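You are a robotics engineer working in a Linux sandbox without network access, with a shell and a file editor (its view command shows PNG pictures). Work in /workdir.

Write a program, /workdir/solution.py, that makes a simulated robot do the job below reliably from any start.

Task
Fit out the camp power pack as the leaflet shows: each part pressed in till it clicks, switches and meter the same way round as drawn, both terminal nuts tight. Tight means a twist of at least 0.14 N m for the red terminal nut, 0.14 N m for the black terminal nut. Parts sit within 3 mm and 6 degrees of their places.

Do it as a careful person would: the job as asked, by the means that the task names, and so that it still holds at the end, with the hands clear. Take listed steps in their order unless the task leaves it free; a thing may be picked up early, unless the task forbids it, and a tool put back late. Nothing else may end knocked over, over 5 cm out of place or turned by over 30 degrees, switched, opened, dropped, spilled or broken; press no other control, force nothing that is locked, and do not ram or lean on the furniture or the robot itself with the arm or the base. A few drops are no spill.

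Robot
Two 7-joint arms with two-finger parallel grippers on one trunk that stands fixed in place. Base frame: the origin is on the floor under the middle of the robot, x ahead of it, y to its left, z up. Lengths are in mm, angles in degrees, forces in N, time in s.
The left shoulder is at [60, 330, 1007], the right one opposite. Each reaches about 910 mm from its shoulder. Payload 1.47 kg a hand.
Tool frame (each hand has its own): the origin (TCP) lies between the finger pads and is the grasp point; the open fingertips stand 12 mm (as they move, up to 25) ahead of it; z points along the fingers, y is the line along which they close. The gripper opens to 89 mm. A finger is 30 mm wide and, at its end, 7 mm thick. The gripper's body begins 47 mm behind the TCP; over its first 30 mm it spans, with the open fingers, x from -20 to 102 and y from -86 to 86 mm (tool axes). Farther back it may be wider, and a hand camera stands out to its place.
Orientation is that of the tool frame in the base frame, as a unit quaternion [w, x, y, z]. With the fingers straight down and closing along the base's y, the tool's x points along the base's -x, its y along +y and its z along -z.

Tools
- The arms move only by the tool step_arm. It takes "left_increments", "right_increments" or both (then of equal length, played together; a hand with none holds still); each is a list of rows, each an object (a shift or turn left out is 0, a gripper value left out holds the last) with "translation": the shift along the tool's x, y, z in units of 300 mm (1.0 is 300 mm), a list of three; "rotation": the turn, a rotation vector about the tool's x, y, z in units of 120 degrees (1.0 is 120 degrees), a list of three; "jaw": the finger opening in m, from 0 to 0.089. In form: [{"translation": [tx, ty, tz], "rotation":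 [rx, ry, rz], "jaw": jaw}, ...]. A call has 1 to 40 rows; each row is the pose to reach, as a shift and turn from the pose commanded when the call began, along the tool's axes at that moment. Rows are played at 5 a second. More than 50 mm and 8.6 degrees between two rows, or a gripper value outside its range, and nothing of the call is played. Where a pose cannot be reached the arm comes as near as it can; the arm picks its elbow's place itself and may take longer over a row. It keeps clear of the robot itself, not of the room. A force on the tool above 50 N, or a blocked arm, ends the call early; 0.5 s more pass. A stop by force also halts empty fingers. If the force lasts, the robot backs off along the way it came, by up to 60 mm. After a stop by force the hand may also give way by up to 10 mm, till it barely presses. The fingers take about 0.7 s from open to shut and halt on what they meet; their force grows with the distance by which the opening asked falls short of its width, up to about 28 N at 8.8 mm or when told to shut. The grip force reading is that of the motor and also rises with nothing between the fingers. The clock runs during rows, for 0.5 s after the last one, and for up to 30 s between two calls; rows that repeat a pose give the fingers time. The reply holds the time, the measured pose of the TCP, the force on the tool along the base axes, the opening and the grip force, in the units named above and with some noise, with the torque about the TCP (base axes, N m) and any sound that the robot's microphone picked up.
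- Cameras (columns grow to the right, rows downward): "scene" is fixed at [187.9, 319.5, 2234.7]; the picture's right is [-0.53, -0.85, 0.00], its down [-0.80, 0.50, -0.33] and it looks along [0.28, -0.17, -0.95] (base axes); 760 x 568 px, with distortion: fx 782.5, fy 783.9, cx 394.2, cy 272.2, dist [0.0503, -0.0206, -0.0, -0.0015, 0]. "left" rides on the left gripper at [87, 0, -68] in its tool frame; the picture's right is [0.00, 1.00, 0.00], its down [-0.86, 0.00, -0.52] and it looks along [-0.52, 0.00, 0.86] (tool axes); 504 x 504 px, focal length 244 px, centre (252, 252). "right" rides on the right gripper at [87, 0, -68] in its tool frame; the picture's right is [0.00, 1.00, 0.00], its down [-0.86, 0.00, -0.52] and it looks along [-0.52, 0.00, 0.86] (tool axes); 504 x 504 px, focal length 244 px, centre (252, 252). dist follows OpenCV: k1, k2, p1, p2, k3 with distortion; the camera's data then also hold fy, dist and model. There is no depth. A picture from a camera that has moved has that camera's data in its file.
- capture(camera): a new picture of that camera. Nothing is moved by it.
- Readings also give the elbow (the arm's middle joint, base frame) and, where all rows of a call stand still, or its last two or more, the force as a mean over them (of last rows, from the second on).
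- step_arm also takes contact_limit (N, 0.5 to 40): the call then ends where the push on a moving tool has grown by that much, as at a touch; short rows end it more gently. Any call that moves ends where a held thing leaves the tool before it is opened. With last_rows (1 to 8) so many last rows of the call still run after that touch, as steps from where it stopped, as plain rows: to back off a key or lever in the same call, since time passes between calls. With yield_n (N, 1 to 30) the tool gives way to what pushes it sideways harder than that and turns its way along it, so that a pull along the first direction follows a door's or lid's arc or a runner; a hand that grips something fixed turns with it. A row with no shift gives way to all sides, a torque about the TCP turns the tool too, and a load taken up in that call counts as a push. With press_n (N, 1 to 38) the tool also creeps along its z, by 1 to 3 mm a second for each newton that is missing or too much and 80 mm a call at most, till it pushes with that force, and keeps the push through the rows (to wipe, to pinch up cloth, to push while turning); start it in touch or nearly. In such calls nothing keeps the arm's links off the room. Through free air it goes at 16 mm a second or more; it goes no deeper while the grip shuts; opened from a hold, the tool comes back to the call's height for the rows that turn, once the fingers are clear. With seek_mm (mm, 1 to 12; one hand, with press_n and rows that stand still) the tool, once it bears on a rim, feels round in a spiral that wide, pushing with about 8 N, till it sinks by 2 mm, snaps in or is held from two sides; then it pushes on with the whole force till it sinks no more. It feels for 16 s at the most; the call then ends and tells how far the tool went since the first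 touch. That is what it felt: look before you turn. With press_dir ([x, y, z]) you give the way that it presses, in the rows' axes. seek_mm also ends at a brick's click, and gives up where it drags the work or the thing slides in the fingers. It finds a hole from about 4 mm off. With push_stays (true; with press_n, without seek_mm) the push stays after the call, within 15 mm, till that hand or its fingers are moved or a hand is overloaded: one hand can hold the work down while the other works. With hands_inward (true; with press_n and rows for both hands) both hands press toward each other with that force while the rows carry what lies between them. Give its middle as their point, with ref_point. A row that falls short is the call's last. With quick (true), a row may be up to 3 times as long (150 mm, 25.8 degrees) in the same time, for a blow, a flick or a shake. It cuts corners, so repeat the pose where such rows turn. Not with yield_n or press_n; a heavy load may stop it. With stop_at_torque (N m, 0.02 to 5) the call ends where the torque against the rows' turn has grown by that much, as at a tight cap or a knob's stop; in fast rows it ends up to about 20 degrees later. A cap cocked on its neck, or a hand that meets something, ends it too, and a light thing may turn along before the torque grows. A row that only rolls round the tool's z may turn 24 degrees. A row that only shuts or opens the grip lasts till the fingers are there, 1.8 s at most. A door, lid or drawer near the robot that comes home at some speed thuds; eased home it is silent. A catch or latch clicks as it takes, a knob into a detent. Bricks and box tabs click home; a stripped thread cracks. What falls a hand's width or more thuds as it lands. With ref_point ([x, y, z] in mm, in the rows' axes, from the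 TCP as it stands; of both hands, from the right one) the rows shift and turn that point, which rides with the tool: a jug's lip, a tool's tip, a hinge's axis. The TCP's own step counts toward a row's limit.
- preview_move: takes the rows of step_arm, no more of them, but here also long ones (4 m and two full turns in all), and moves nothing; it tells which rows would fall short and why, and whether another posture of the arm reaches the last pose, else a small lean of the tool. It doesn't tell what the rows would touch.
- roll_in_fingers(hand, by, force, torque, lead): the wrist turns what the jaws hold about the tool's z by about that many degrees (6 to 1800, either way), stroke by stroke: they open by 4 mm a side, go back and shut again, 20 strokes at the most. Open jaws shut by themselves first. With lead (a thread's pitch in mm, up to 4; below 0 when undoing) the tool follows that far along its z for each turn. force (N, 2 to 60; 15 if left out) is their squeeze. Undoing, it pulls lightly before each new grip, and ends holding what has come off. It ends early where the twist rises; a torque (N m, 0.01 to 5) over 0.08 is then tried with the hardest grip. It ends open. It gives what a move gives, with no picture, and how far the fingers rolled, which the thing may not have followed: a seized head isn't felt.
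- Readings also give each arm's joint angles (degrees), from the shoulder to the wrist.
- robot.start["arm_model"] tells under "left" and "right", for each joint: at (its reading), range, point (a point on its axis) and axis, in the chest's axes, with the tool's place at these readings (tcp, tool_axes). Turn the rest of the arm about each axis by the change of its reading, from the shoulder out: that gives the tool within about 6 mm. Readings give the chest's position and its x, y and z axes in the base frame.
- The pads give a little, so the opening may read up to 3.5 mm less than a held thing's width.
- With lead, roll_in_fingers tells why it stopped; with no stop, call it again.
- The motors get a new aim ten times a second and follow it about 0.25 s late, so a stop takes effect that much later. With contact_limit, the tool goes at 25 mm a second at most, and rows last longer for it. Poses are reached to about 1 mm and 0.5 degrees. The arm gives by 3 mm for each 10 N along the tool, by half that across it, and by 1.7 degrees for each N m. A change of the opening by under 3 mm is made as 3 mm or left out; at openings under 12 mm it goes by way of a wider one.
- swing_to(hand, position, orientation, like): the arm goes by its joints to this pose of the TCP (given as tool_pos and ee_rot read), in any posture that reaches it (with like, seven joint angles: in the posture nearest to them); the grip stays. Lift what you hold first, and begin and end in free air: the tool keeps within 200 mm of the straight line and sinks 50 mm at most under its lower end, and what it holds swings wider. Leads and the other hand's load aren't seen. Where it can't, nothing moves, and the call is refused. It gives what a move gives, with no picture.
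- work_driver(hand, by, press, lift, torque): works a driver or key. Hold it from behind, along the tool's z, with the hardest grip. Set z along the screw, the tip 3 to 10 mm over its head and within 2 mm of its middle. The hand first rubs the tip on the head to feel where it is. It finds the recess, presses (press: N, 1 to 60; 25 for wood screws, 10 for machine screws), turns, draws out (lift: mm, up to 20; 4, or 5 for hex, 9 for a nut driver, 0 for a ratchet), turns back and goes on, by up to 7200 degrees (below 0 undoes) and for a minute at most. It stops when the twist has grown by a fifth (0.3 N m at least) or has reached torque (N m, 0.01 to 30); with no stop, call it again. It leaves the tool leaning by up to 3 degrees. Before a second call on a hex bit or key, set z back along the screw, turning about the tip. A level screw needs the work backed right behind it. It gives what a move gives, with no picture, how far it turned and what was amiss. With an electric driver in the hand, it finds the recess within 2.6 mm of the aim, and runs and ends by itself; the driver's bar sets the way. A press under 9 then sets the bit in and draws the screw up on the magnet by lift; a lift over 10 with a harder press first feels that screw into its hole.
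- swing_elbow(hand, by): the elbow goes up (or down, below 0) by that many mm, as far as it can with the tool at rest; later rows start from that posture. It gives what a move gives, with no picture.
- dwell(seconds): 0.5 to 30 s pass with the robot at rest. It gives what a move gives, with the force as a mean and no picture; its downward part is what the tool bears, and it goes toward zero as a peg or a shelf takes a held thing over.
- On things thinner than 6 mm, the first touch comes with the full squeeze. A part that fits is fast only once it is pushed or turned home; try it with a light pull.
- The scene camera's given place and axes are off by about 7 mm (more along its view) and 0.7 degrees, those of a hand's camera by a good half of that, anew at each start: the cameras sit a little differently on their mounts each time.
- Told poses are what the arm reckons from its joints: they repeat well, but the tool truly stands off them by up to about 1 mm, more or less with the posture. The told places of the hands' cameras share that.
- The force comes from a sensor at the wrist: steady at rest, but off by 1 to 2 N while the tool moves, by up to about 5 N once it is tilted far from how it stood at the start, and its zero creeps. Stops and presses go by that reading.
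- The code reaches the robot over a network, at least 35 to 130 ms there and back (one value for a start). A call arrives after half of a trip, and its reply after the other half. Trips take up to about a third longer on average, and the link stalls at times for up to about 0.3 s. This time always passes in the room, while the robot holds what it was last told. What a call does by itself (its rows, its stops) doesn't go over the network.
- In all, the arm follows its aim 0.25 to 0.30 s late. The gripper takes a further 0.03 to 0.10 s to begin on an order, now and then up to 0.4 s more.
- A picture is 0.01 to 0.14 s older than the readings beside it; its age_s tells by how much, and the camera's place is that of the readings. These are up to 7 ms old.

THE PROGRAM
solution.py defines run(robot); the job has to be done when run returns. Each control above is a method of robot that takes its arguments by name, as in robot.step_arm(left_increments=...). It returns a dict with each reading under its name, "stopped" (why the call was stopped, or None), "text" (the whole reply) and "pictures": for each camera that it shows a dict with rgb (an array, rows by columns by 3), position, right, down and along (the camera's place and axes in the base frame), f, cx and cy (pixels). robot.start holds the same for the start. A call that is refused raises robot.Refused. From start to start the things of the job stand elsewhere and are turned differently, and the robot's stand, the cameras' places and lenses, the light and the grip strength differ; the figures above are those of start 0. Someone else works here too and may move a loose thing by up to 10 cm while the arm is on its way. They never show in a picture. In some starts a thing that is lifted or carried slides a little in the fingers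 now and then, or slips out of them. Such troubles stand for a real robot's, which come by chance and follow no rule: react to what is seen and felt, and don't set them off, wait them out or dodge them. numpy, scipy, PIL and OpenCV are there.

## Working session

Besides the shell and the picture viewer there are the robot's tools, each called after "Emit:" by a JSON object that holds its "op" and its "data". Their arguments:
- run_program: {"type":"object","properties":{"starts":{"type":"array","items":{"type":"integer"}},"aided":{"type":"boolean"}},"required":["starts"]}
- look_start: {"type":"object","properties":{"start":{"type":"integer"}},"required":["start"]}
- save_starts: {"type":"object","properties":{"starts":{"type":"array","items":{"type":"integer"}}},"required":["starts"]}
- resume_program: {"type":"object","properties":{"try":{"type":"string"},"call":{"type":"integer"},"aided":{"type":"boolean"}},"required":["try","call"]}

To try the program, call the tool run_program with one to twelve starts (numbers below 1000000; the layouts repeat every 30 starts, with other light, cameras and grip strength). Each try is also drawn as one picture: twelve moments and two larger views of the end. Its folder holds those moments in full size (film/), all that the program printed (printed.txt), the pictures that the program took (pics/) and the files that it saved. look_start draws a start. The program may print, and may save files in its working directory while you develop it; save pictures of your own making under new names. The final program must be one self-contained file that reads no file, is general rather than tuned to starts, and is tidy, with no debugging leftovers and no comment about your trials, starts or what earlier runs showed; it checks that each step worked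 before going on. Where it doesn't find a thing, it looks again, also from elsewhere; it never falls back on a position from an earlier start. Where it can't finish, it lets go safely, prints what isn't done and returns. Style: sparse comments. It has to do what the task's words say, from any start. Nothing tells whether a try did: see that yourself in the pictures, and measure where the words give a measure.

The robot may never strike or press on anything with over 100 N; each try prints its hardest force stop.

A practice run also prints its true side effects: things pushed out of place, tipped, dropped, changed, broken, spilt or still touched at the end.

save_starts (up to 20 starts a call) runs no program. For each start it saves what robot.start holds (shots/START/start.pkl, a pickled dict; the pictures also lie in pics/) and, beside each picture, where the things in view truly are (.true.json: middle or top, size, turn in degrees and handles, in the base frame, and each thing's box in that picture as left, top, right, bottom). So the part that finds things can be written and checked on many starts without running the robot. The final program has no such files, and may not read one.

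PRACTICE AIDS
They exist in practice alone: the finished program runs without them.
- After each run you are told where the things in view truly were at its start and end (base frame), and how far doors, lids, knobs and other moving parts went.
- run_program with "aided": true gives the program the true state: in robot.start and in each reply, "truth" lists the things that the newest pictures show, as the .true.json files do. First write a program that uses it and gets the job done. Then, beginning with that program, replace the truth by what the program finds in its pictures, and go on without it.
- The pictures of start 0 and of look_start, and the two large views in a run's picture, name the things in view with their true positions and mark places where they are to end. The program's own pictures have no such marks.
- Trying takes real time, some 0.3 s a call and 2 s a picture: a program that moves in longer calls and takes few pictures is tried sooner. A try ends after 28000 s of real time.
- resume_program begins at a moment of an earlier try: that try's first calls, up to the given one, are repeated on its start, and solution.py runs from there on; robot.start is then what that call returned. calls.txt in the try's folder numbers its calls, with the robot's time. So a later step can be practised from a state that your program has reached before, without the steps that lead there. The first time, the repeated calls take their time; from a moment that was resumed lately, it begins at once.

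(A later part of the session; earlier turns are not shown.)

```bash
cd /workdir; wc -l src/*.py dev/*.py; cat src/a_geom.py src/b_models.py
```

```text
   249 src/a_geom.py
   101 src/b_models.py
   174 src/c_view.py
   173 src/d_arm.py
   103 src/e_find.py
   190 src/e_stock.py
   111 src/f_grasp.py
    76 src/g_world.py
   136 src/h_move.py
   282 src/i_plan.py
     8 dev/build.py
    55 dev/dims.py
    29 dev/dims2.py
    21 dev/dims3.py
    25 dev/ex1.py
    30 dev/ex2.py
    28 dev/ex3.py
    17 dev/geo.py
    90 dev/lib0.py
    41 dev/log.py
    80 dev/off.py
     8 dev/ortho.py
    72 dev/packmeas.py
    72 dev/packmeas2.py
    11 dev/pics.py
     7 dev/sheet.py
    19 dev/t_arm.py
    10 dev/t_cal.py
    10 dev/t_grasp.py
    14 dev/t_margin.py
    13 dev/t_pack.py
    18 dev/t_plan.py
     9 dev/t_show.py
     9 dev/t_stock.py
     9 dev/t_table.py
    35 dev/t_why.py
    98 dev/x_base.py
    64 dev/x_drag.py
    27 dev/x_e1.py
    32 dev/x_e2.py
    63 dev/x_e3.py
    48 dev/x_e4.py
    14 dev/x_hand.py
   179 dev/x_phys.py
    27 dev/x_survey.py
     8 dev/x_w1.py
  2895 total
"""Fits out the camp power pack: nuts, outlets, meter, switches, relays, fuses, cover, key."""
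import functools
import itertools

import cv2
import numpy as np
from numpy.lib.stride_tricks import sliding_window_view
from scipy import ndimage
from scipy.spatial import ConvexHull
from scipy.spatial.transform import Rotation

HANDS = ("left", "right")
EX, EY, EZ = np.eye(3)


# ---------------------------------------------------------------- geometry

def unit(v):
    v = np.asarray(v, float)
    return v / (np.linalg.norm(v, axis=-1, keepdims=True) + 1e-12)


def rotvec(w):
    return cv2.Rodrigues(np.asarray(w, float))[0]


def rot(axis, degrees):
    return rotvec(unit(axis) * np.radians(degrees))


def turn_of(R):
    """Rotation vector of R in degrees."""
    return Rotation.from_matrix(R).as_rotvec(degrees=True)


def angle(a, b):
    return float(np.degrees(np.arccos(np.clip(unit(a) @ unit(b), -1, 1))))


def heading(v):
    return float(np.degrees(np.arctan2(v[1], v[0])))


def wrap(a):
    return (a + 180.0) % 360.0 - 180.0


def ramp(x, zero, one):
    return np.clip((x - zero) / (one - zero), 0, 1)


def square(centre, count, cell):
    """A level grid of points, `count` cells to each side of its centre."""
    steps = np.arange(-count, count + 1) * cell
    return np.stack(np.meshgrid(steps, steps, 0.0), -1)[:, :, 0] + centre


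def pose(R=None, p=(0, 0, 0)):
    T = np.eye(4)
    if R is not None:
        T[:3, :3] = R
    T[:3, 3] = p
    return T


def shift(x=0.0, y=0.0, z=0.0):
    return pose(None, (x, y, z))


def inv(T):
    return pose(T[:3, :3].T, -T[:3, :3].T @ T[:3, 3])


def apply(T, P):
    return np.asarray(P, float) @ T[:3, :3].T + T[:3, 3]


def gap(A, B):
    """Distance and angle between two poses."""
    cos = (np.trace(A[:3, :3].T @ B[:3, :3]) - 1) / 2
    return float(np.linalg.norm(A[:3, 3] - B[:3, 3])), float(np.degrees(np.arccos(np.clip(cos, -1, 1))))


def blend(A, B, t):
    w = turn_of(A[:3, :3].T @ B[:3, :3])
    return pose(A[:3, :3] @ rotvec(np.radians(w) * t), A[:3, 3] + (B[:3, 3] - A[:3, 3]) * t)


def tool_axes(side, tilt=0.0):
    """Fingers down, the camera toward the heading `side`; a positive tilt raises the camera."""
    return rot(EZ, side) @ np.diag([1.0, -1.0, -1.0]) @ rot(EY, tilt)


def corners(lo, hi):
    return np.array(list(itertools.product(*zip(lo, hi))), float)


# A block is a 5 x 3 array: three axes, the centre and the half sizes.

def block(lo, hi, grow=0.0):
    lo, hi = np.asarray(lo, float), np.asarray(hi, float)
    return np.vstack([np.eye(3), (lo + hi) / 2, np.abs(hi - lo) / 2 + grow])


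def moved(blocks, T):
    """Blocks (K, 5, 3) at one pose or at each of N poses."""
    T = np.asarray(T)[..., None, :, :]
    out = blocks @ np.swapaxes(T[..., :3, :3], -1, -2)
    out[..., 3, :] += T[..., :3, 3]
    out[..., 4, :] = blocks[..., 4, :]
    return out


def block_corners(blocks):
    signs = corners(-np.ones(3), np.ones(3))
    return blocks[..., None, 3, :] + (signs * blocks[..., None, 4, :]) @ blocks[..., :3, :]


def first_hit(blocks, origin, directions):
    """Ray parameter at which each ray first enters one of the blocks."""
    start = np.einsum("kij,kj->ki", blocks[:, :3], origin - blocks[:, 3])
    slope = np.einsum("kij,nj->nki", blocks[:, :3], directions) + 1e-9
    ends = np.array([(sign * blocks[:, 4] - start) / slope for sign in (1, -1)])
    first, last = ends.min(0).max(2), ends.max(0).min(2)
    return np.where((first < last) & (first > 0), first, np.inf).min(1)


def clearance(groups, obstacles, far=60.0):
    """Lower bound of the distance from each group of blocks (N, K, 5, 3) to the obstacles."""
    out = np.full(len(groups), far)
    radius = np.linalg.norm(groups[:, :, 4], axis=-1)
    local = np.einsum("mij,nkmj->nkmi", obstacles[:, :3], groups[:, :, None, 3] - obstacles[:, 3])
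    outside = np.linalg.norm(np.maximum(np.abs(local) - obstacles[:, 4], 0), axis=-1)
    n, k, m = np.nonzero(outside - radius[..., None] < far)
    a, b = groups[n, k], obstacles[m]
    R = a[:, :3] @ b[:, :3].transpose(0, 2, 1)
    size, ha, hb = np.abs(R), a[:, 4, :, None], b[:, None, 4]
    t = a[:, :3] @ (b[:, 3] - a[:, 3])[..., None]
    by_a = np.abs(t) - ha - (size * hb).sum(2, keepdims=True)
    by_b = np.abs((t * R).sum(1, keepdims=True)) - hb - (size * ha).sum(1, keepdims=True)
    i, j = [1, 2, 0], [2, 0, 1]
    by_edges = (np.abs(t[:, j] * R[:, i] - t[:, i] * R[:, j]) - ha[:, i] * size[:, j] - ha[:, j] * size[:, i]
                - hb[..., i] * size[..., j] - hb[..., j] * size[..., i])
    by_edges = np.where(size < 0.999, by_edges / np.sqrt(np.maximum(1 - R ** 2, 1e-6)), -np.inf)
    np.minimum.at(out, n, np.maximum(np.maximum(by_a.max((1, 2)), by_b.max((1, 2))), by_edges.max((1, 2))))
    return out


# ---------------------------------------------------------------- shapes

class Solid:
    """A convex solid lofted through rings of points; a single ring is a flat mark."""

    def __init__(self, rings, colour, smooth=False):
        rings = np.asarray(rings, float)
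        self.colour, self.flat, self.round = colour, len(rings) == 1, smooth
        if self.flat:
            rings = np.array([rings[0], rings[0] + 0.04 * EZ])
        self.points = rings.reshape(-1, 3)
        count, n = rings.shape[:2]
        after = np.roll(rings, -1, 1)
        sides = unit(np.cross(after[:-1] - rings[:-1], rings[1:] - rings[:-1]))
        normals = np.vstack([sides.reshape(-1, 3), -EZ, EZ])
        anchors = np.vstack([rings[:-1].reshape(-1, 3), rings[0, 0], rings[-1, 0]])
        self.planes = np.c_[normals, (normals * anchors).sum(1)]
        bands = np.concatenate([np.tile(-EZ, (1, n, 1)), sides, np.tile(EZ, (1, n, 1))])
        edges = []
        for k in range(1 if self.flat else 0, count):
            outer = np.tile(-EZ, (n, 1)) if self.flat else bands[k]
            sharp = np.full(n, float(k in (0, count - 1) or not smooth))
            edges.append(np.c_[rings[k], after[k], outer, bands[k + 1], sharp])
        for k in range(0 if self.flat else count - 1):
            sharp = np.full(n, float(not smooth))
            edges.append(np.c_[rings[k], rings[k + 1], sides[k], np.roll(sides[k], 1, 0), sharp])
        self.edges = np.vstack(edges)
        self.lo, self.hi = self.points.min(0), self.points.max(0)

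    def blocks(self):
        whole = block(self.lo, self.hi)
        if not self.round:
            return whole[None]
        return np.array([np.vstack([rot(EZ, turn), whole[3], whole[4] * (1, 0.4, 1)]) for turn in (0, 45, 90, 135)])

    def tint(self, paint):
        return paint if self.colour == "paint" else self.colour

    def entry(self, origin, directions):
        """Ray parameter at which each ray enters the solid, infinite where it misses."""
        out = np.full(len(directions), np.inf)
        to = (self.lo + self.hi) / 2 - origin
        near = to @ to - (unit(directions) @ to) ** 2 <= np.sum((self.hi - self.lo) ** 2) / 4
        if near.any():
            slope = directions[near] @ self.planes[:, :3].T
            slope[np.abs(slope) < 1e-9] = 1e-9
            t = (self.planes[:, 3] - self.planes[:, :3] @ origin) / slope
            first = np.where(slope < 0, t, -np.inf).max(1)
            last = np.where(slope > 0, t, np.inf).min(1)
            out[near] = np.where((first < last) & (first > 0), first, np.inf)
        return out


def levels(z, chamfer):
    if np.isscalar(z):
        return [(z, 0.0)]
    low, high = chamfer
    steps = [(z[0], low), (z[0] + low, 0.0), (z[1] - high, 0.0), (z[1], high)]
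    return steps[0 if low else 1:4 if high else 3]


def box(sx, sy, z, colour, at=(0, 0), chamfer=(0, 0)):
    signs = np.array([(1, 1), (-1, 1), (-1, -1), (1, -1)])
    return Solid([np.c_[signs * (sx / 2 - c, sy / 2 - c) + at, np.full(4, h)]
                  for h, c in levels(z, chamfer)], colour)


def disc(d, z, colour, at=(0, 0), chamfer=(0, 0), n=32):
    a = np.arange(n) * 2 * np.pi / n
    ring = np.c_[np.cos(a), np.sin(a)] * (1 + np.pi ** 2 / (3 * n * n))
    return Solid([np.c_[ring * (d / 2 - c) + at, np.full(n, h)] for h, c in levels(z, chamfer)],
                 colour, smooth=True)


class Shape:
    """Solids with sample points along their edges."""

    def __init__(self, solids, spacing=1.6):
        self.solids = solids
        self.points = np.vstack([s.points for s in solids])
        self.lo, self.hi = self.points.min(0), self.points.max(0)
        self.middle = (self.lo + self.hi) / 2
        self.blocks = np.concatenate([s.blocks() for s in solids if not s.flat])
        self.edges = np.vstack([s.edges for s in solids])
        owner = np.concatenate([np.full(len(s.edges), i) for i, s in enumerate(solids)])
        a, b = self.edges[:, 0:3], self.edges[:, 3:6]
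        length = np.linalg.norm(b - a, axis=1)
        counts = np.where(length < 2.0, length > 1.9, np.maximum(1, length // spacing)).astype(int)
        counts[(length < 2.0) & (np.abs(b - a)[:, 2] < 1e-6) & (np.arange(len(a)) % 2 == 0)] = 1
        self.edge = np.repeat(np.arange(len(a)), counts)
        t = np.concatenate([(np.arange(c) + 1) / (c + 1) for c in counts])
        self.sample = a[self.edge] + (b - a)[self.edge] * t[:, None]
        self.tangent = unit(b - a)[self.edge]
        self.faces = self.edges[self.edge, 6:12].reshape(-1, 2, 3)
        self.sharp = self.edges[self.edge, 12] > 0
        self.owner = owner[self.edge]

    def cast(self, origin, directions):
        t = np.array([s.entry(origin, directions) for s in self.solids])
        first = t.min(0)
        return first, np.where(np.isfinite(first), t.argmin(0), -1)


# ---------------------------------------------------------------- the kit

TABLE, PACK_HEIGHT = 740.0, 85.0

# Colours as multiples of the table's; "paint" stands for the colour of the single part.
COLOURS = {name: np.array(rgb) for name, rgb in dict(
    table=(1, 1, 1), face=(0.85, 0.85, 0.9), black=(0.33, 0.33, 0.35), white=(1.4, 1.4, 1.4),
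    grey=(1.1, 1.1, 1.1), red=(1.25, 0.42, 0.38), green=(0.38, 0.87, 0.47), blue=(0.52, 0.73, 1.1),
    yellow=(1.4, 1.25, 0.4), orange=(1.4, 0.85, 0.4), wood=(1.15, 0.97, 0.7), hole=(0.42, 0.28, 0.24),
    glass=(0.55, 0.52, 0.52), brass=(1.3, 1.1, 0.35), clear=(0.95, 1.0, 1.05), case=(0.8, 0.38, 0.22), paper=(1.3, 1.28, 1.28)).items()}


class Kind:
    """A kind of thing, its z axis as when fitted.

    `downs`: rough directions that may point down at rest. `turns`: how many ways round look
    alike (0: any). `foot` and `head`: the solid to grip at either end, and the height that
    the pads must stay under or over. `sink`: depth of its lower end under the pack's face.
    """

    def __init__(self, name, solids, downs, turns, foot=None, head=None, sink=0.0):
        self.name, self.shape, self.turns = name, Shape(solids), turns
        self.foot, self.head, self.sink = foot, head, sink
        facets = ConvexHull(self.shape.points).equations
        self.rests = []
        for down in downs:
            facet = facets[np.argmax(facets[:, :3] @ unit(down))]
            R = Rotation.align_vectors([-EZ], [facet[:3]])[0].as_matrix()
            middle = R @ self.shape.middle
            self.rests.append(pose(R, (-middle[0], -middle[1], -facet[3])))
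        self.usual = sum(abs(rest[2, 0]) > 0.9 for rest in self.rests[:2]) if abs(self.rests[0][2, 0]) > 0.9 else 1
        self.radius = float(np.linalg.norm(self.shape.points - self.shape.middle, axis=1).max())
        self.ways = [(k, yaw) for k, rest in enumerate(self.rests)
                     for yaw in np.arange(0, 360 / (turns or 360) if abs(rest[2, 2]) > 0.99 else 360,
                                          15 if self.radius < 50 else 5)]


def outlet(name, turns, marks):
    solids = [disc(28, (0, 17), "paint", chamfer=(1.2, 0)), disc(36, (17, 29), "paint", chamfer=(0, 1))]
    return Kind(name, solids + marks, [-EZ, (1, 0, -0.25), EZ], turns, (0, 15.0), (1, 19.0), 16.5)


NUT = Kind("nut", [disc(28, (0, 18), "paint"), disc(10.5, 18, "hole")],
           [-EZ, EX], 0, (0, 15.0), (0, 4.0), -5.0)
LIGHTER = outlet("lighter outlet", 0, [disc(23.2, 29, "white"), disc(20.7, 29.05, "black")])
USB = outlet("USB outlet", 2, [box(11.6, 4, 29, "black", (0, y)) for y in (-5, 5)])
METER = outlet("volt meter", 1, [box(24, 11, 29, "glass", (0, 4.8))])
SWITCH = Kind("switch", [box(18, 26, (0, 17), "black", chamfer=(1.2, 0)), box(24, 32, (17, 26), "black"),
                         box(17, 24, (26, 29.5), "paint"), box(10, 3.5, 29.5, "white", (0, 7.5))],
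              [(1, 0, -0.19), (-1, 0, -0.19), -EZ, (0, 1, -0.19), (0, -1, -0.19), EZ],
              1, (0, 15.0), (1, 18.7), 16.0)
RELAY = Kind("relay", [box(22, 22, (0, 12), "black", chamfer=(1.2, 0)), box(28, 28, (12, 37), "paint")],
             [EX, -EZ, EZ], 4, (1, 22.0), (1, 26.0), 11.6)
FUSE = Kind("fuse", [box(9, 29, (12, 34), "paint", chamfer=(1.3, 0))]
            + [box(0.9, 8, (0, 12), "white", (0, y)) for y in (-8, 8)],
            [EX, EY, EZ], 2, (0, 21.5), (0, 25.0), 18.0)
COVER = Kind("cover", [box(190, 42, (0, 24), "paint")], [-EZ], 2, (0, 6.0), (0, 10.0))
KEY = Kind("key", [disc(14, (0, 17), "paint", chamfer=(1.2, 0)), disc(24, (17, 21), "paint"),
                   box(33.5, 7.6, (21, 41), "paint", chamfer=(0.8, 0.8))],
           [(0, 1, 0.4), EX, EZ, -EZ], 2, (0, 15.0), (2, 25.0), 17.0)
RACK = Kind("rack", [box(240, 56, (0, 22), "paint")]
            + [box(11, 31, 22, "hole", (x, 0)) for x in range(-100, 101, 40)], [-EZ], 2)
BLOCK = Kind("block", [box(50, 50, (0, 24), "paint"), disc(16, 24, "hole")], [-EZ], 4)

# The leaflet's steps in order: kind, colour, and place on the pack's face.
STEPS = ([(NUT, "red", 75, 68), (NUT, "black", 135, 68), (LIGHTER, "black", -130, 68),
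          (LIGHTER, "black", -80, 68), (USB, "blue", -30, 68), (METER, "white", 20, 68)]
         + [(SWITCH, c, -130 + 45 * k, 6) for k, c in enumerate(("blue", "yellow", "green", "red"))]
         + [(RELAY, "grey", 60, 6), (RELAY, "grey", 115, 6)]
         + [(FUSE, c, -130 + 31 * k, -62)
            for k, c in enumerate(("yellow", "yellow", "green", "orange", "red", "blue"))]
         + [(COVER, "clear", -52.5, -62), (KEY, "red", 115, -62)])


def pack_shape():
    """The empty pack; its origin is the middle of its face, x runs along the rows."""
    solids = [box(320, 200, (-PACK_HEIGHT, 0), "face")]
    solids += [disc(6, 0, "white", (x, y)) for x in (-154.4, 154.4) for y in (-94.2, 94.2)]
    solids += [box(195, 3, (0, 5), "black", (-52.5, -62 + y)) for y in (-23.6, 23.6)]
    solids += [box(3, 44.2, (0, 5), "black", (-52.5 + x, -62)) for x in (-96, 96)]
    for kind, colour, x, y in STEPS:
        if kind is NUT:
            solids += [disc(28, (0, 5), colour, (x, y)), disc(8, (5, 17), "brass", (x, y), (0, 1))]
        elif kind is SWITCH:
            solids += [box(18.7, 26.7, 0, "hole", (x, y)), box(22, 5, 0, colour, (x, y - 21))]
        elif kind is RELAY:
            solids += [box(22.7, 22.7, 0, "black", (x, y))]
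        elif kind is FUSE:
            solids += [box(9.65, 29.6, 0, "hole", (x, y)), box(6, 7, 0, colour, (x - 11, y - 32.7))]
        elif kind is not COVER:
            solids += [disc(14.7 if kind is KEY else 28.7, 0, "hole", (x, y))]
    return Shape(solids, 2.5)


PACK = pack_shape()

# The leaflet on its stand; the origin is the middle of its lower edge.
LEAFLET = Shape([box(420, 297, (-3, 0), "paper", (0, 148.5))], 6.0)
LEAFLET_SLOPE = 60.0
```

```bash
cd /workdir; cat src/c_view.py src/d_arm.py
```

```text
# ---------------------------------------------------------------- pictures

class Camera:
    """What has been learnt about one hand camera."""

    def __init__(self):
        self.offset = np.zeros(6)
        self.grey = None


class View:
    """One picture, with colours scaled so that the table is 1."""

    def __init__(self, picture, camera, tool, robot):
        self.camera, self.tool, self.robot = camera, tool, robot
        self.rgb = picture["rgb"]
        self.f, self.centre = picture["f"], np.array([picture["cx"], picture["cy"]])
        u, _, vt = np.linalg.svd(np.column_stack([picture["right"], picture["down"], picture["along"]]))
        self.told = pose(u @ vt, picture["position"])
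        self.size = np.array(self.rgb.shape[1::-1])
        self.nudge = np.zeros(3)
        self.update()

    def placed(self, offset, nudge):
        return shift(*nudge) @ self.told @ pose(rotvec(offset[3:]), offset[:3])

    def update(self):
        self.pose = self.placed(self.camera.offset, self.nudge)
        self.eye = self.pose[:3, 3]
        grey = self.camera.grey if self.camera.grey is not None else np.median(self.rgb, (0, 1))
        self.image = cv2.GaussianBlur((self.rgb / grey).astype(np.float32), (0, 0), 0.6)
        self.hidden = self.mask(block_corners(self.robot), 2)

    def project(self, P, T=None):
        T = self.pose if T is None else T
        local = (P - T[:3, 3]) @ T[:3, :3]
        return local[..., :2] / np.maximum(local[..., 2:], 1e-3) * self.f + self.centre - 0.5

    def rays(self, uv):
        flat = (np.asarray(uv, float) + 0.5 - self.centre) / self.f
        return np.concatenate([flat, np.ones_like(flat[..., :1])], -1) @ self.pose[:3, :3].T

    def on_plane(self, uv, z):
        d = self.rays(uv)
        return self.eye + d * ((z - self.eye[2]) / np.minimum(d[..., 2:], -1e-3))

    def inside(self, uv, margin=2):
        return np.all((uv >= margin) & (uv <= self.size - 1 - margin), axis=-1)

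    def shows(self, P, hidden):
        uv = self.project(P)
        px = np.clip(np.round(uv), 0, self.size - 1).astype(int)
        return self.inside(uv, 4) & ((P - self.eye) @ self.pose[:3, 2] > 20) & ~hidden[px[..., 1], px[..., 0]]

    def read(self, uv, image=None, method=cv2.INTER_LINEAR):
        uv = np.asarray(uv, np.float32)
        if not uv.size:
            return np.zeros(uv.shape[:2] + (3,))
        return cv2.remap(self.image if image is None else image, uv[..., 0], uv[..., 1], method,
                         borderMode=cv2.BORDER_REPLICATE)

    def hull(self, P):
        depth = (P - self.eye) @ self.pose[:3, 2] - 10
        if np.any(depth < 0):
            i, j = np.nonzero((depth[:, None] > 0) & (depth < 0))
            P = np.vstack([P[depth > 0], P[i] + (P[j] - P[i]) * (depth[i] / (depth[i] - depth[j]))[:, None]])
        return cv2.convexHull(self.project(P).astype(np.float32))[:, 0]

    def mask(self, bodies, grow=0):
        """Pixels covered by convex bodies, each given by its points."""
        out = np.zeros(self.rgb.shape[:2], np.uint8)
        for P in bodies:
            if np.any((P - self.eye) @ self.pose[:3, 2] > 10):
                cv2.fillConvexPoly(out, np.round(self.hull(P) * 16).astype(np.int32), 1, shift=4)
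        if grow:
            out = cv2.dilate(out, cv2.getStructuringElement(cv2.MORPH_ELLIPSE, (2 * grow + 1,) * 2))
        return out > 0


class Outline:
    """The edges of a shape that a view should show, and the colour step expected across each."""

    def __init__(self, view, shape, T, paint=None, hidden=None, ground="table"):
        eye = apply(inv(T), view.eye)
        sight = shape.sample - eye
        facing = np.einsum("nij,nj->ni", shape.faces, unit(sight)) < -0.03
        rim = facing[:, 0] != facing[:, 1]
        flat = np.array([s.flat for s in shape.solids])[shape.owner]
        keep = np.where(flat, facing[:, 1], rim | (facing.all(1) & shape.sharp))
        P = apply(T, shape.sample)
        uv = view.project(P)
        keep &= view.shows(P, view.hidden if hidden is None else hidden)
        i = np.flatnonzero(keep)
        reach = np.linalg.norm(sight[i], axis=1)
        i = i[shape.cast(eye, sight[i])[0] > 1 - 0.3 / reach]
        along = view.project(P[i] + shape.tangent[i] @ T[:3, :3].T * 0.2) - uv[i]
        long_enough = np.linalg.norm(along, axis=1) > 0.06 * view.f / np.linalg.norm(sight[i], axis=1)
        i, along = i[long_enough], unit(along[long_enough])
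        self.view, self.index, self.points = view, i, shape.sample[i]
        self.uv, self.normal = uv[i], np.c_[along[:, 1], -along[:, 0]]
        palette = np.array([COLOURS[s.tint(paint)] for s in shape.solids] + [COLOURS[ground]])
        sides = [palette[shape.cast(eye, view.rays(self.uv + sign * 1.3 * self.normal) @ T[:3, :3])[1]]
                 for sign in (1, -1)]
        self.step = sides[0] - sides[1]
        self.contrast = np.linalg.norm(self.step, axis=1)

    def search(self, reach):
        """Finds each edge across its line; returns the image points and their weights."""
        s = np.arange(-reach - 0.5, reach + 0.6, 0.25)
        values = self.view.read(self.uv[:, None] + self.normal[:, None] * s[:, None], method=cv2.INTER_CUBIC)
        slope = values[:, 4:] - values[:, :-4]
        s = s[2:-2]
        known = self.contrast > 0.3
        strength = np.where(known[:, None], np.einsum("nsc,nc->ns", slope, unit(self.step)),
                            np.linalg.norm(slope, axis=2))
        best = (strength * np.exp(-0.35 * (s / reach) ** 2)).argmax(1)
        rows = np.arange(len(best))
        for _ in range(3):
            best = np.clip(best, 1, len(s) - 2)
            best += np.sign(strength[rows, best + 1] - strength[rows, best - 1]).astype(int) * (
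                np.maximum(strength[rows, best + 1], strength[rows, best - 1]) > strength[rows, best])
        peak = (best > 0) & (best < len(s) - 1)
        best = np.clip(best, 1, len(s) - 2)
        a, b, c = (strength[rows, best + k] for k in (-1, 0, 1))
        self.offset = s[best] + 0.25 * np.clip(0.5 * (a - c) / np.minimum(a - 2 * b + c, -1e-6), -1, 1)
        self.weight = peak * np.clip((b - 0.025) / 0.12, 0, 1) * np.where(known, 1.0, 0.5)
        self.found = self.uv + self.normal * self.offset[:, None]
        return self

    def error(self, T, camera=None):
        return ((self.view.project(apply(T, self.points), camera) - self.found) * self.normal).sum(1)

    def support(self):
        """Share of the expected edges that the picture shows in their place."""
        if len(self.uv) < 8:
            return 0.0
        self.search(2.0)
        full = np.where(self.contrast > 0.3, 1.0, 0.25)
        hit = np.minimum(self.weight * 2.5, 1) * np.exp(-(self.offset / 0.9) ** 2)
        return float((hit * full).sum() / full.sum())


def refine(outlines, shape, T, sigma, reaches=(4, 3, 2, 1.5), axes=None):
    """Moves a pose until the shape's edges meet those in the pictures.

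    `outlines(T)` gives the outlines at a pose; `sigma` is the doubt about the given pose,
    in mm along and degrees about `axes` through the shape's middle.
    """
    frame = pose(np.eye(3) if axes is None else axes, apply(T, shape.middle))
    local = inv(frame) @ T
    sigma = np.asarray(sigma, float)

    def at(x):
        return frame @ pose(rotvec(np.radians(x[3:])), x[:3]) @ local

    x = np.zeros(6)
    for reach in reaches:
        lines = [o.search(reach) for o in outlines(at(x)) if len(o.uv) >= 4]
        if not lines:
            break
        weight = np.concatenate([o.weight for o in lines])

        def errors(x):
            return np.concatenate([o.error(at(x)) for o in lines])

        J = np.column_stack([(errors(x + d) - errors(x)) / 0.02 for d in np.eye(6) * 0.02])
        for scale in np.linspace(reach * 0.5, max(0.35, reach * 0.22), 4):
            r = errors(x)
            w = weight / (1 + (r / scale) ** 2) ** 2 / 0.8 ** 2
            H = J.T @ (J * w[:, None]) + np.diag(sigma ** -2)
            x = x - np.linalg.solve(H, J.T @ (w * r) + x / sigma ** 2)
    return at(x)


# ---------------------------------------------------------------- the arms

LENS = pose(np.column_stack([EY, (-0.857, 0, -0.515), (-0.515, 0, 0.857)]), (87, 0, -68))
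WIDE_OPEN = 88.0
JOINT_STIFFNESS = np.array([1500.0, 1500, 1000, 1000, 1000, 800, 800])


def other(hand):
    return HANDS[hand == "left"]


def tip(opening):
    """How far the fingertips stand ahead of the TCP."""
    return 12.0 + 55.0 * (np.sqrt(1 - ((opening / 2 - 8.2) / 55.0) ** 2) - 0.752)


@functools.lru_cache(maxsize=256)
def hand_blocks(opening, sweep=0.0):
    """The hand in its tool frame, drawn out backward by `sweep`; the pads and their backs come first."""
    h, t = opening / 2, tip(opening)
    finger = [((-15, h, t - 37), (15, h + 7, t)), ((-9, h + 7, t - 37), (9, h + 13.5, t - 9)),
              ((-14, h, t - 72), (14, h + 20, t - 37)), ((-8, h + 20, t - 100), (8, h + 34, t - 45)),
              ((-7, h + 34, t - 100), (7, min(h + 53, 87), t - 57))]
    body = [((-21, -53, -70), (29, 53, -47)), ((-28, -53, -95), (32, 53, -70)), ((-38, -54, -175), (38, 54, -95)),
            ((-55, -17, -119), (-25, 17, -81)), ((72, -18, -99), (111, 18, -63)), ((36, -8, -127), (85, 8, -86)),
            ((-42, -42, -290), (42, 42, -175))]
    flip = np.array([1, -1, 1])
    out = np.array([block(lo * f, hi * f) for lo, hi in np.array(finger) for f in (1, flip)] + [block(*b) for b in body])
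    out[:, 3:, 2] += (-sweep / 2, sweep / 2)
    return out


def beams(a, b, radius):
    """Blocks round the lines from points a to points b."""
    x = unit(b - a)
    y = unit(np.cross(x, (0.02, 0.03, 1.0)))
    half = np.full(a.shape, float(radius))
    half[:, 0] = np.linalg.norm(b - a, axis=1) / 2 + 0.8 * radius
    return np.stack([x, y, np.cross(x, y), (a + b) / 2, half], 1)


class Arm:
    """Kinematics of one arm, for many postures at once."""

    def __init__(self, model, chest):
        self.points, self.axes = np.array(model["point"]) + chest, unit(model["axis"])
        self.at, self.limits = np.array(model["at"]), np.array(model["range"]).T
        self.tool = pose(np.array(model["tool_axes"]).T, np.array(model["tcp"]) + chest)
        self.cross = np.cross(np.eye(3), self.axes[:, None])
        self.shoulder, self.sign = self.points[0], np.sign(self.axes[0, 2])

    def forward(self, q):
        """Tool poses, and a point on each joint's axis with its direction."""
        turn = np.radians(q - self.at)[..., None, None]
        steps = np.tile(np.eye(4), (len(q), 7, 1, 1))
        steps[..., :3, :3] += np.sin(turn) * self.cross + (1 - np.cos(turn)) * (self.cross @ self.cross)
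        steps[..., :3, 3] = self.points - np.einsum("njab,jb->nja", steps[..., :3, :3], self.points)
        for k in range(1, 7):
            steps[:, k] = steps[:, k - 1] @ steps[:, k]
        points = np.einsum("njab,jb->nja", steps[..., :3, :3], self.points) + steps[..., :3, 3]
        return steps[:, 6] @ self.tool, points, np.einsum("njab,jb->nja", steps[..., :3, :3], self.axes)

    def links(self, q):
        """Blocks round the wrist and the forearm."""
        T, points, _ = self.forward(q)
        wrist = points[:, 5]
        on_axis = T[:, :3, 3] + T[:, :3, 2] * ((wrist - T[:, :3, 3]) * T[:, :3, 2]).sum(1, keepdims=True)
        return np.stack([beams(on_axis, wrist, 46), beams(wrist, points[:, 3], 60)], 1)

    def give(self, q):
        """Shift and turn of the tool for each newton on it, along the base's axes."""
        T, points, axes = (a[0] for a in self.forward(q[None]))
        J = np.c_[np.cross(axes, T[:3, 3] - points) / 1000, axes]
        joints = J.T @ (J[:, :3] / JOINT_STIFFNESS[:, None])
        wrist = T[:3, :3] @ np.diag([0.15, 0.15, 0.3]) @ T[:3, :3].T
        return np.vstack([joints[:3] * 1000 + wrist, np.degrees(joints[3:])])

    def seed(self, T):
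        to = T[:, :3, 3] - 247 * T[:, :3, 2] - self.shoulder
        q = np.tile([0.0, 10, 0, 95, 0, 70, 0], (len(T), 1))
        q[:, 0] = self.sign * np.degrees(np.arctan2(to[:, 1], to[:, 0]))
        now, _, axes = self.forward(q)
        rest = Rotation.from_matrix(T[:, :3, :3] @ now[:, :3, :3].transpose(0, 2, 1)).as_quat()
        q[:, 6] = wrap(2 * np.degrees(np.arctan2((rest[:, :3] * axes[:, 6]).sum(1), rest[:, 3])))
        return q

    def solve(self, T, seed=None):
        """Postures for tool poses, and the strain of each (infinite where out of reach)."""
        T = np.asarray(T).reshape(-1, 4, 4)
        if not len(T):
            return np.zeros((0, 7)), np.zeros(0)
        q = self.seed(T) if seed is None else np.array(np.broadcast_to(seed, (len(T), 7)), float)
        for k in range(24):
            now, points, axes = self.forward(q)
            miss = np.c_[(T[:, :3, 3] - now[:, :3, 3]) / 300,
                         Rotation.from_matrix(T[:, :3, :3] @ now[:, :3, :3].transpose(0, 2, 1)).as_rotvec()]
            J = np.concatenate([np.cross(axes, now[:, None, :3, 3] - points) / 300, axes], 2)
            ease = -np.radians(q) * (0, 0, 0.5, 0, 0.2, 0, 0) * (k < 16 and seed is None)
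            square = J.transpose(0, 2, 1) @ J + 0.002 * np.eye(6)
            step = ease + (J @ np.linalg.solve(square, (miss - (ease[:, None] @ J)[:, 0])[..., None]))[..., 0]
            q += np.degrees(step) * np.minimum(1, 0.4 / (np.abs(step).max(1, keepdims=True) + 1e-9))
            q[:, 3] = np.maximum(q[:, 3], 27)
            if seed is None:
                q[:, 6] = wrap(q[:, 6])
        spare = np.minimum(q - self.limits[0], self.limits[1] - q).min(1)
        strain = (np.maximum(0, 25 - spare) / 12 + np.maximum(0, 62 - q[:, 3]) / 12
                  + np.maximum(0, 25 - q[:, 5]) / 15 + np.abs(q[:, 4]) / 90 + np.abs(q[:, 6]) / 400)
        reached = (np.linalg.norm(miss, axis=1) < 0.003) & (spare > 5) & (q[:, 3] > 32) & (np.abs(q[:, 0]) < 125)
        return q, np.where(reached, strain, np.inf)


class Body:
    """The robot and its latest readings."""

    def __init__(self, robot):
        self.robot, self.now = robot, dict(robot.start)
        chest = np.array(robot.start["chest position"])
        self.arms = {h: Arm(robot.start["arm_model"][h], chest) for h in HANDS}
        self.cameras = {h: Camera() for h in HANDS}

    def call(self, name, **arguments):
        reply = getattr(self.robot, name)(**arguments)
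        self.now.update(reply)
        return reply

    def tool(self, hand):
        w, x, y, z = self.now[hand + "_ee_rot"]
        return pose(Rotation.from_quat([x, y, z, w]).as_matrix(), self.now[hand + "_tool_pos"])

    def joints(self, hand):
        return np.array(self.now[hand + "_joint angles"], float)

    def opening(self, hand):
        return float(self.now[hand + "_opening"])

    def force(self, hand):
        return np.array(self.now[hand + "_ft_force"], float)

    def blocks(self, hand):
        return np.concatenate([moved(hand_blocks(self.opening(hand)), self.tool(hand)),
                               self.arms[hand].links(self.joints(hand)[None])[0]])

    def play(self, hand, poses, jaw=None, hold=0, **options):
        """Takes the tool through poses, one a row, counted from where it is now."""
        back = inv(self.tool(hand))
        grip = {} if jaw is None else {"jaw": float(np.clip(jaw, 0, WIDE_OPEN)) / 1000}
        rows = [dict(translation=((back @ T)[:3, 3] / 300).tolist(),
                     rotation=(turn_of((back @ T)[:3, :3]) / 120).tolist(), **grip) for T in poses]
        return self.call("step_arm", **{hand + "_increments": rows + rows[-1:] * hold}, **options)

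    def line(self, hand, goal, speed=200.0, hold=0, **options):
        """Moves the tool straight to a pose."""
        start = self.tool(hand)
        distance, turn = gap(start, goal)
        count = int(np.clip(np.ceil(max(distance / speed * 5, turn / 8)), 1, 40 - hold))
        return self.play(hand, [blend(start, goal, k / count) for k in range(1, count + 1)], hold=hold, **options)

    def jaws(self, hand, opening):
        row = {"jaw": float(np.clip(opening, 0, WIDE_OPEN)) / 1000}
        return self.call("step_arm", **{hand + "_increments": [row, row]})

    def swing(self, hand, goal, q):
        x, y, z, w = Rotation.from_matrix(goal[:3, :3]).as_quat().tolist()
        return self.call("swing_to", hand=hand, position=goal[:3, 3].tolist(), orientation=[w, x, y, z],
                         like=[float(a) for a in q])

    def picture(self, hand):
        self.call("dwell", seconds=0.5)
        picture = self.call("capture", camera=hand)["pictures"][hand]
        in_sight = np.concatenate([self.blocks(hand)[:11], self.blocks(other(hand))])
        return View(picture, self.cameras[hand], self.tool(hand), in_sight)
```

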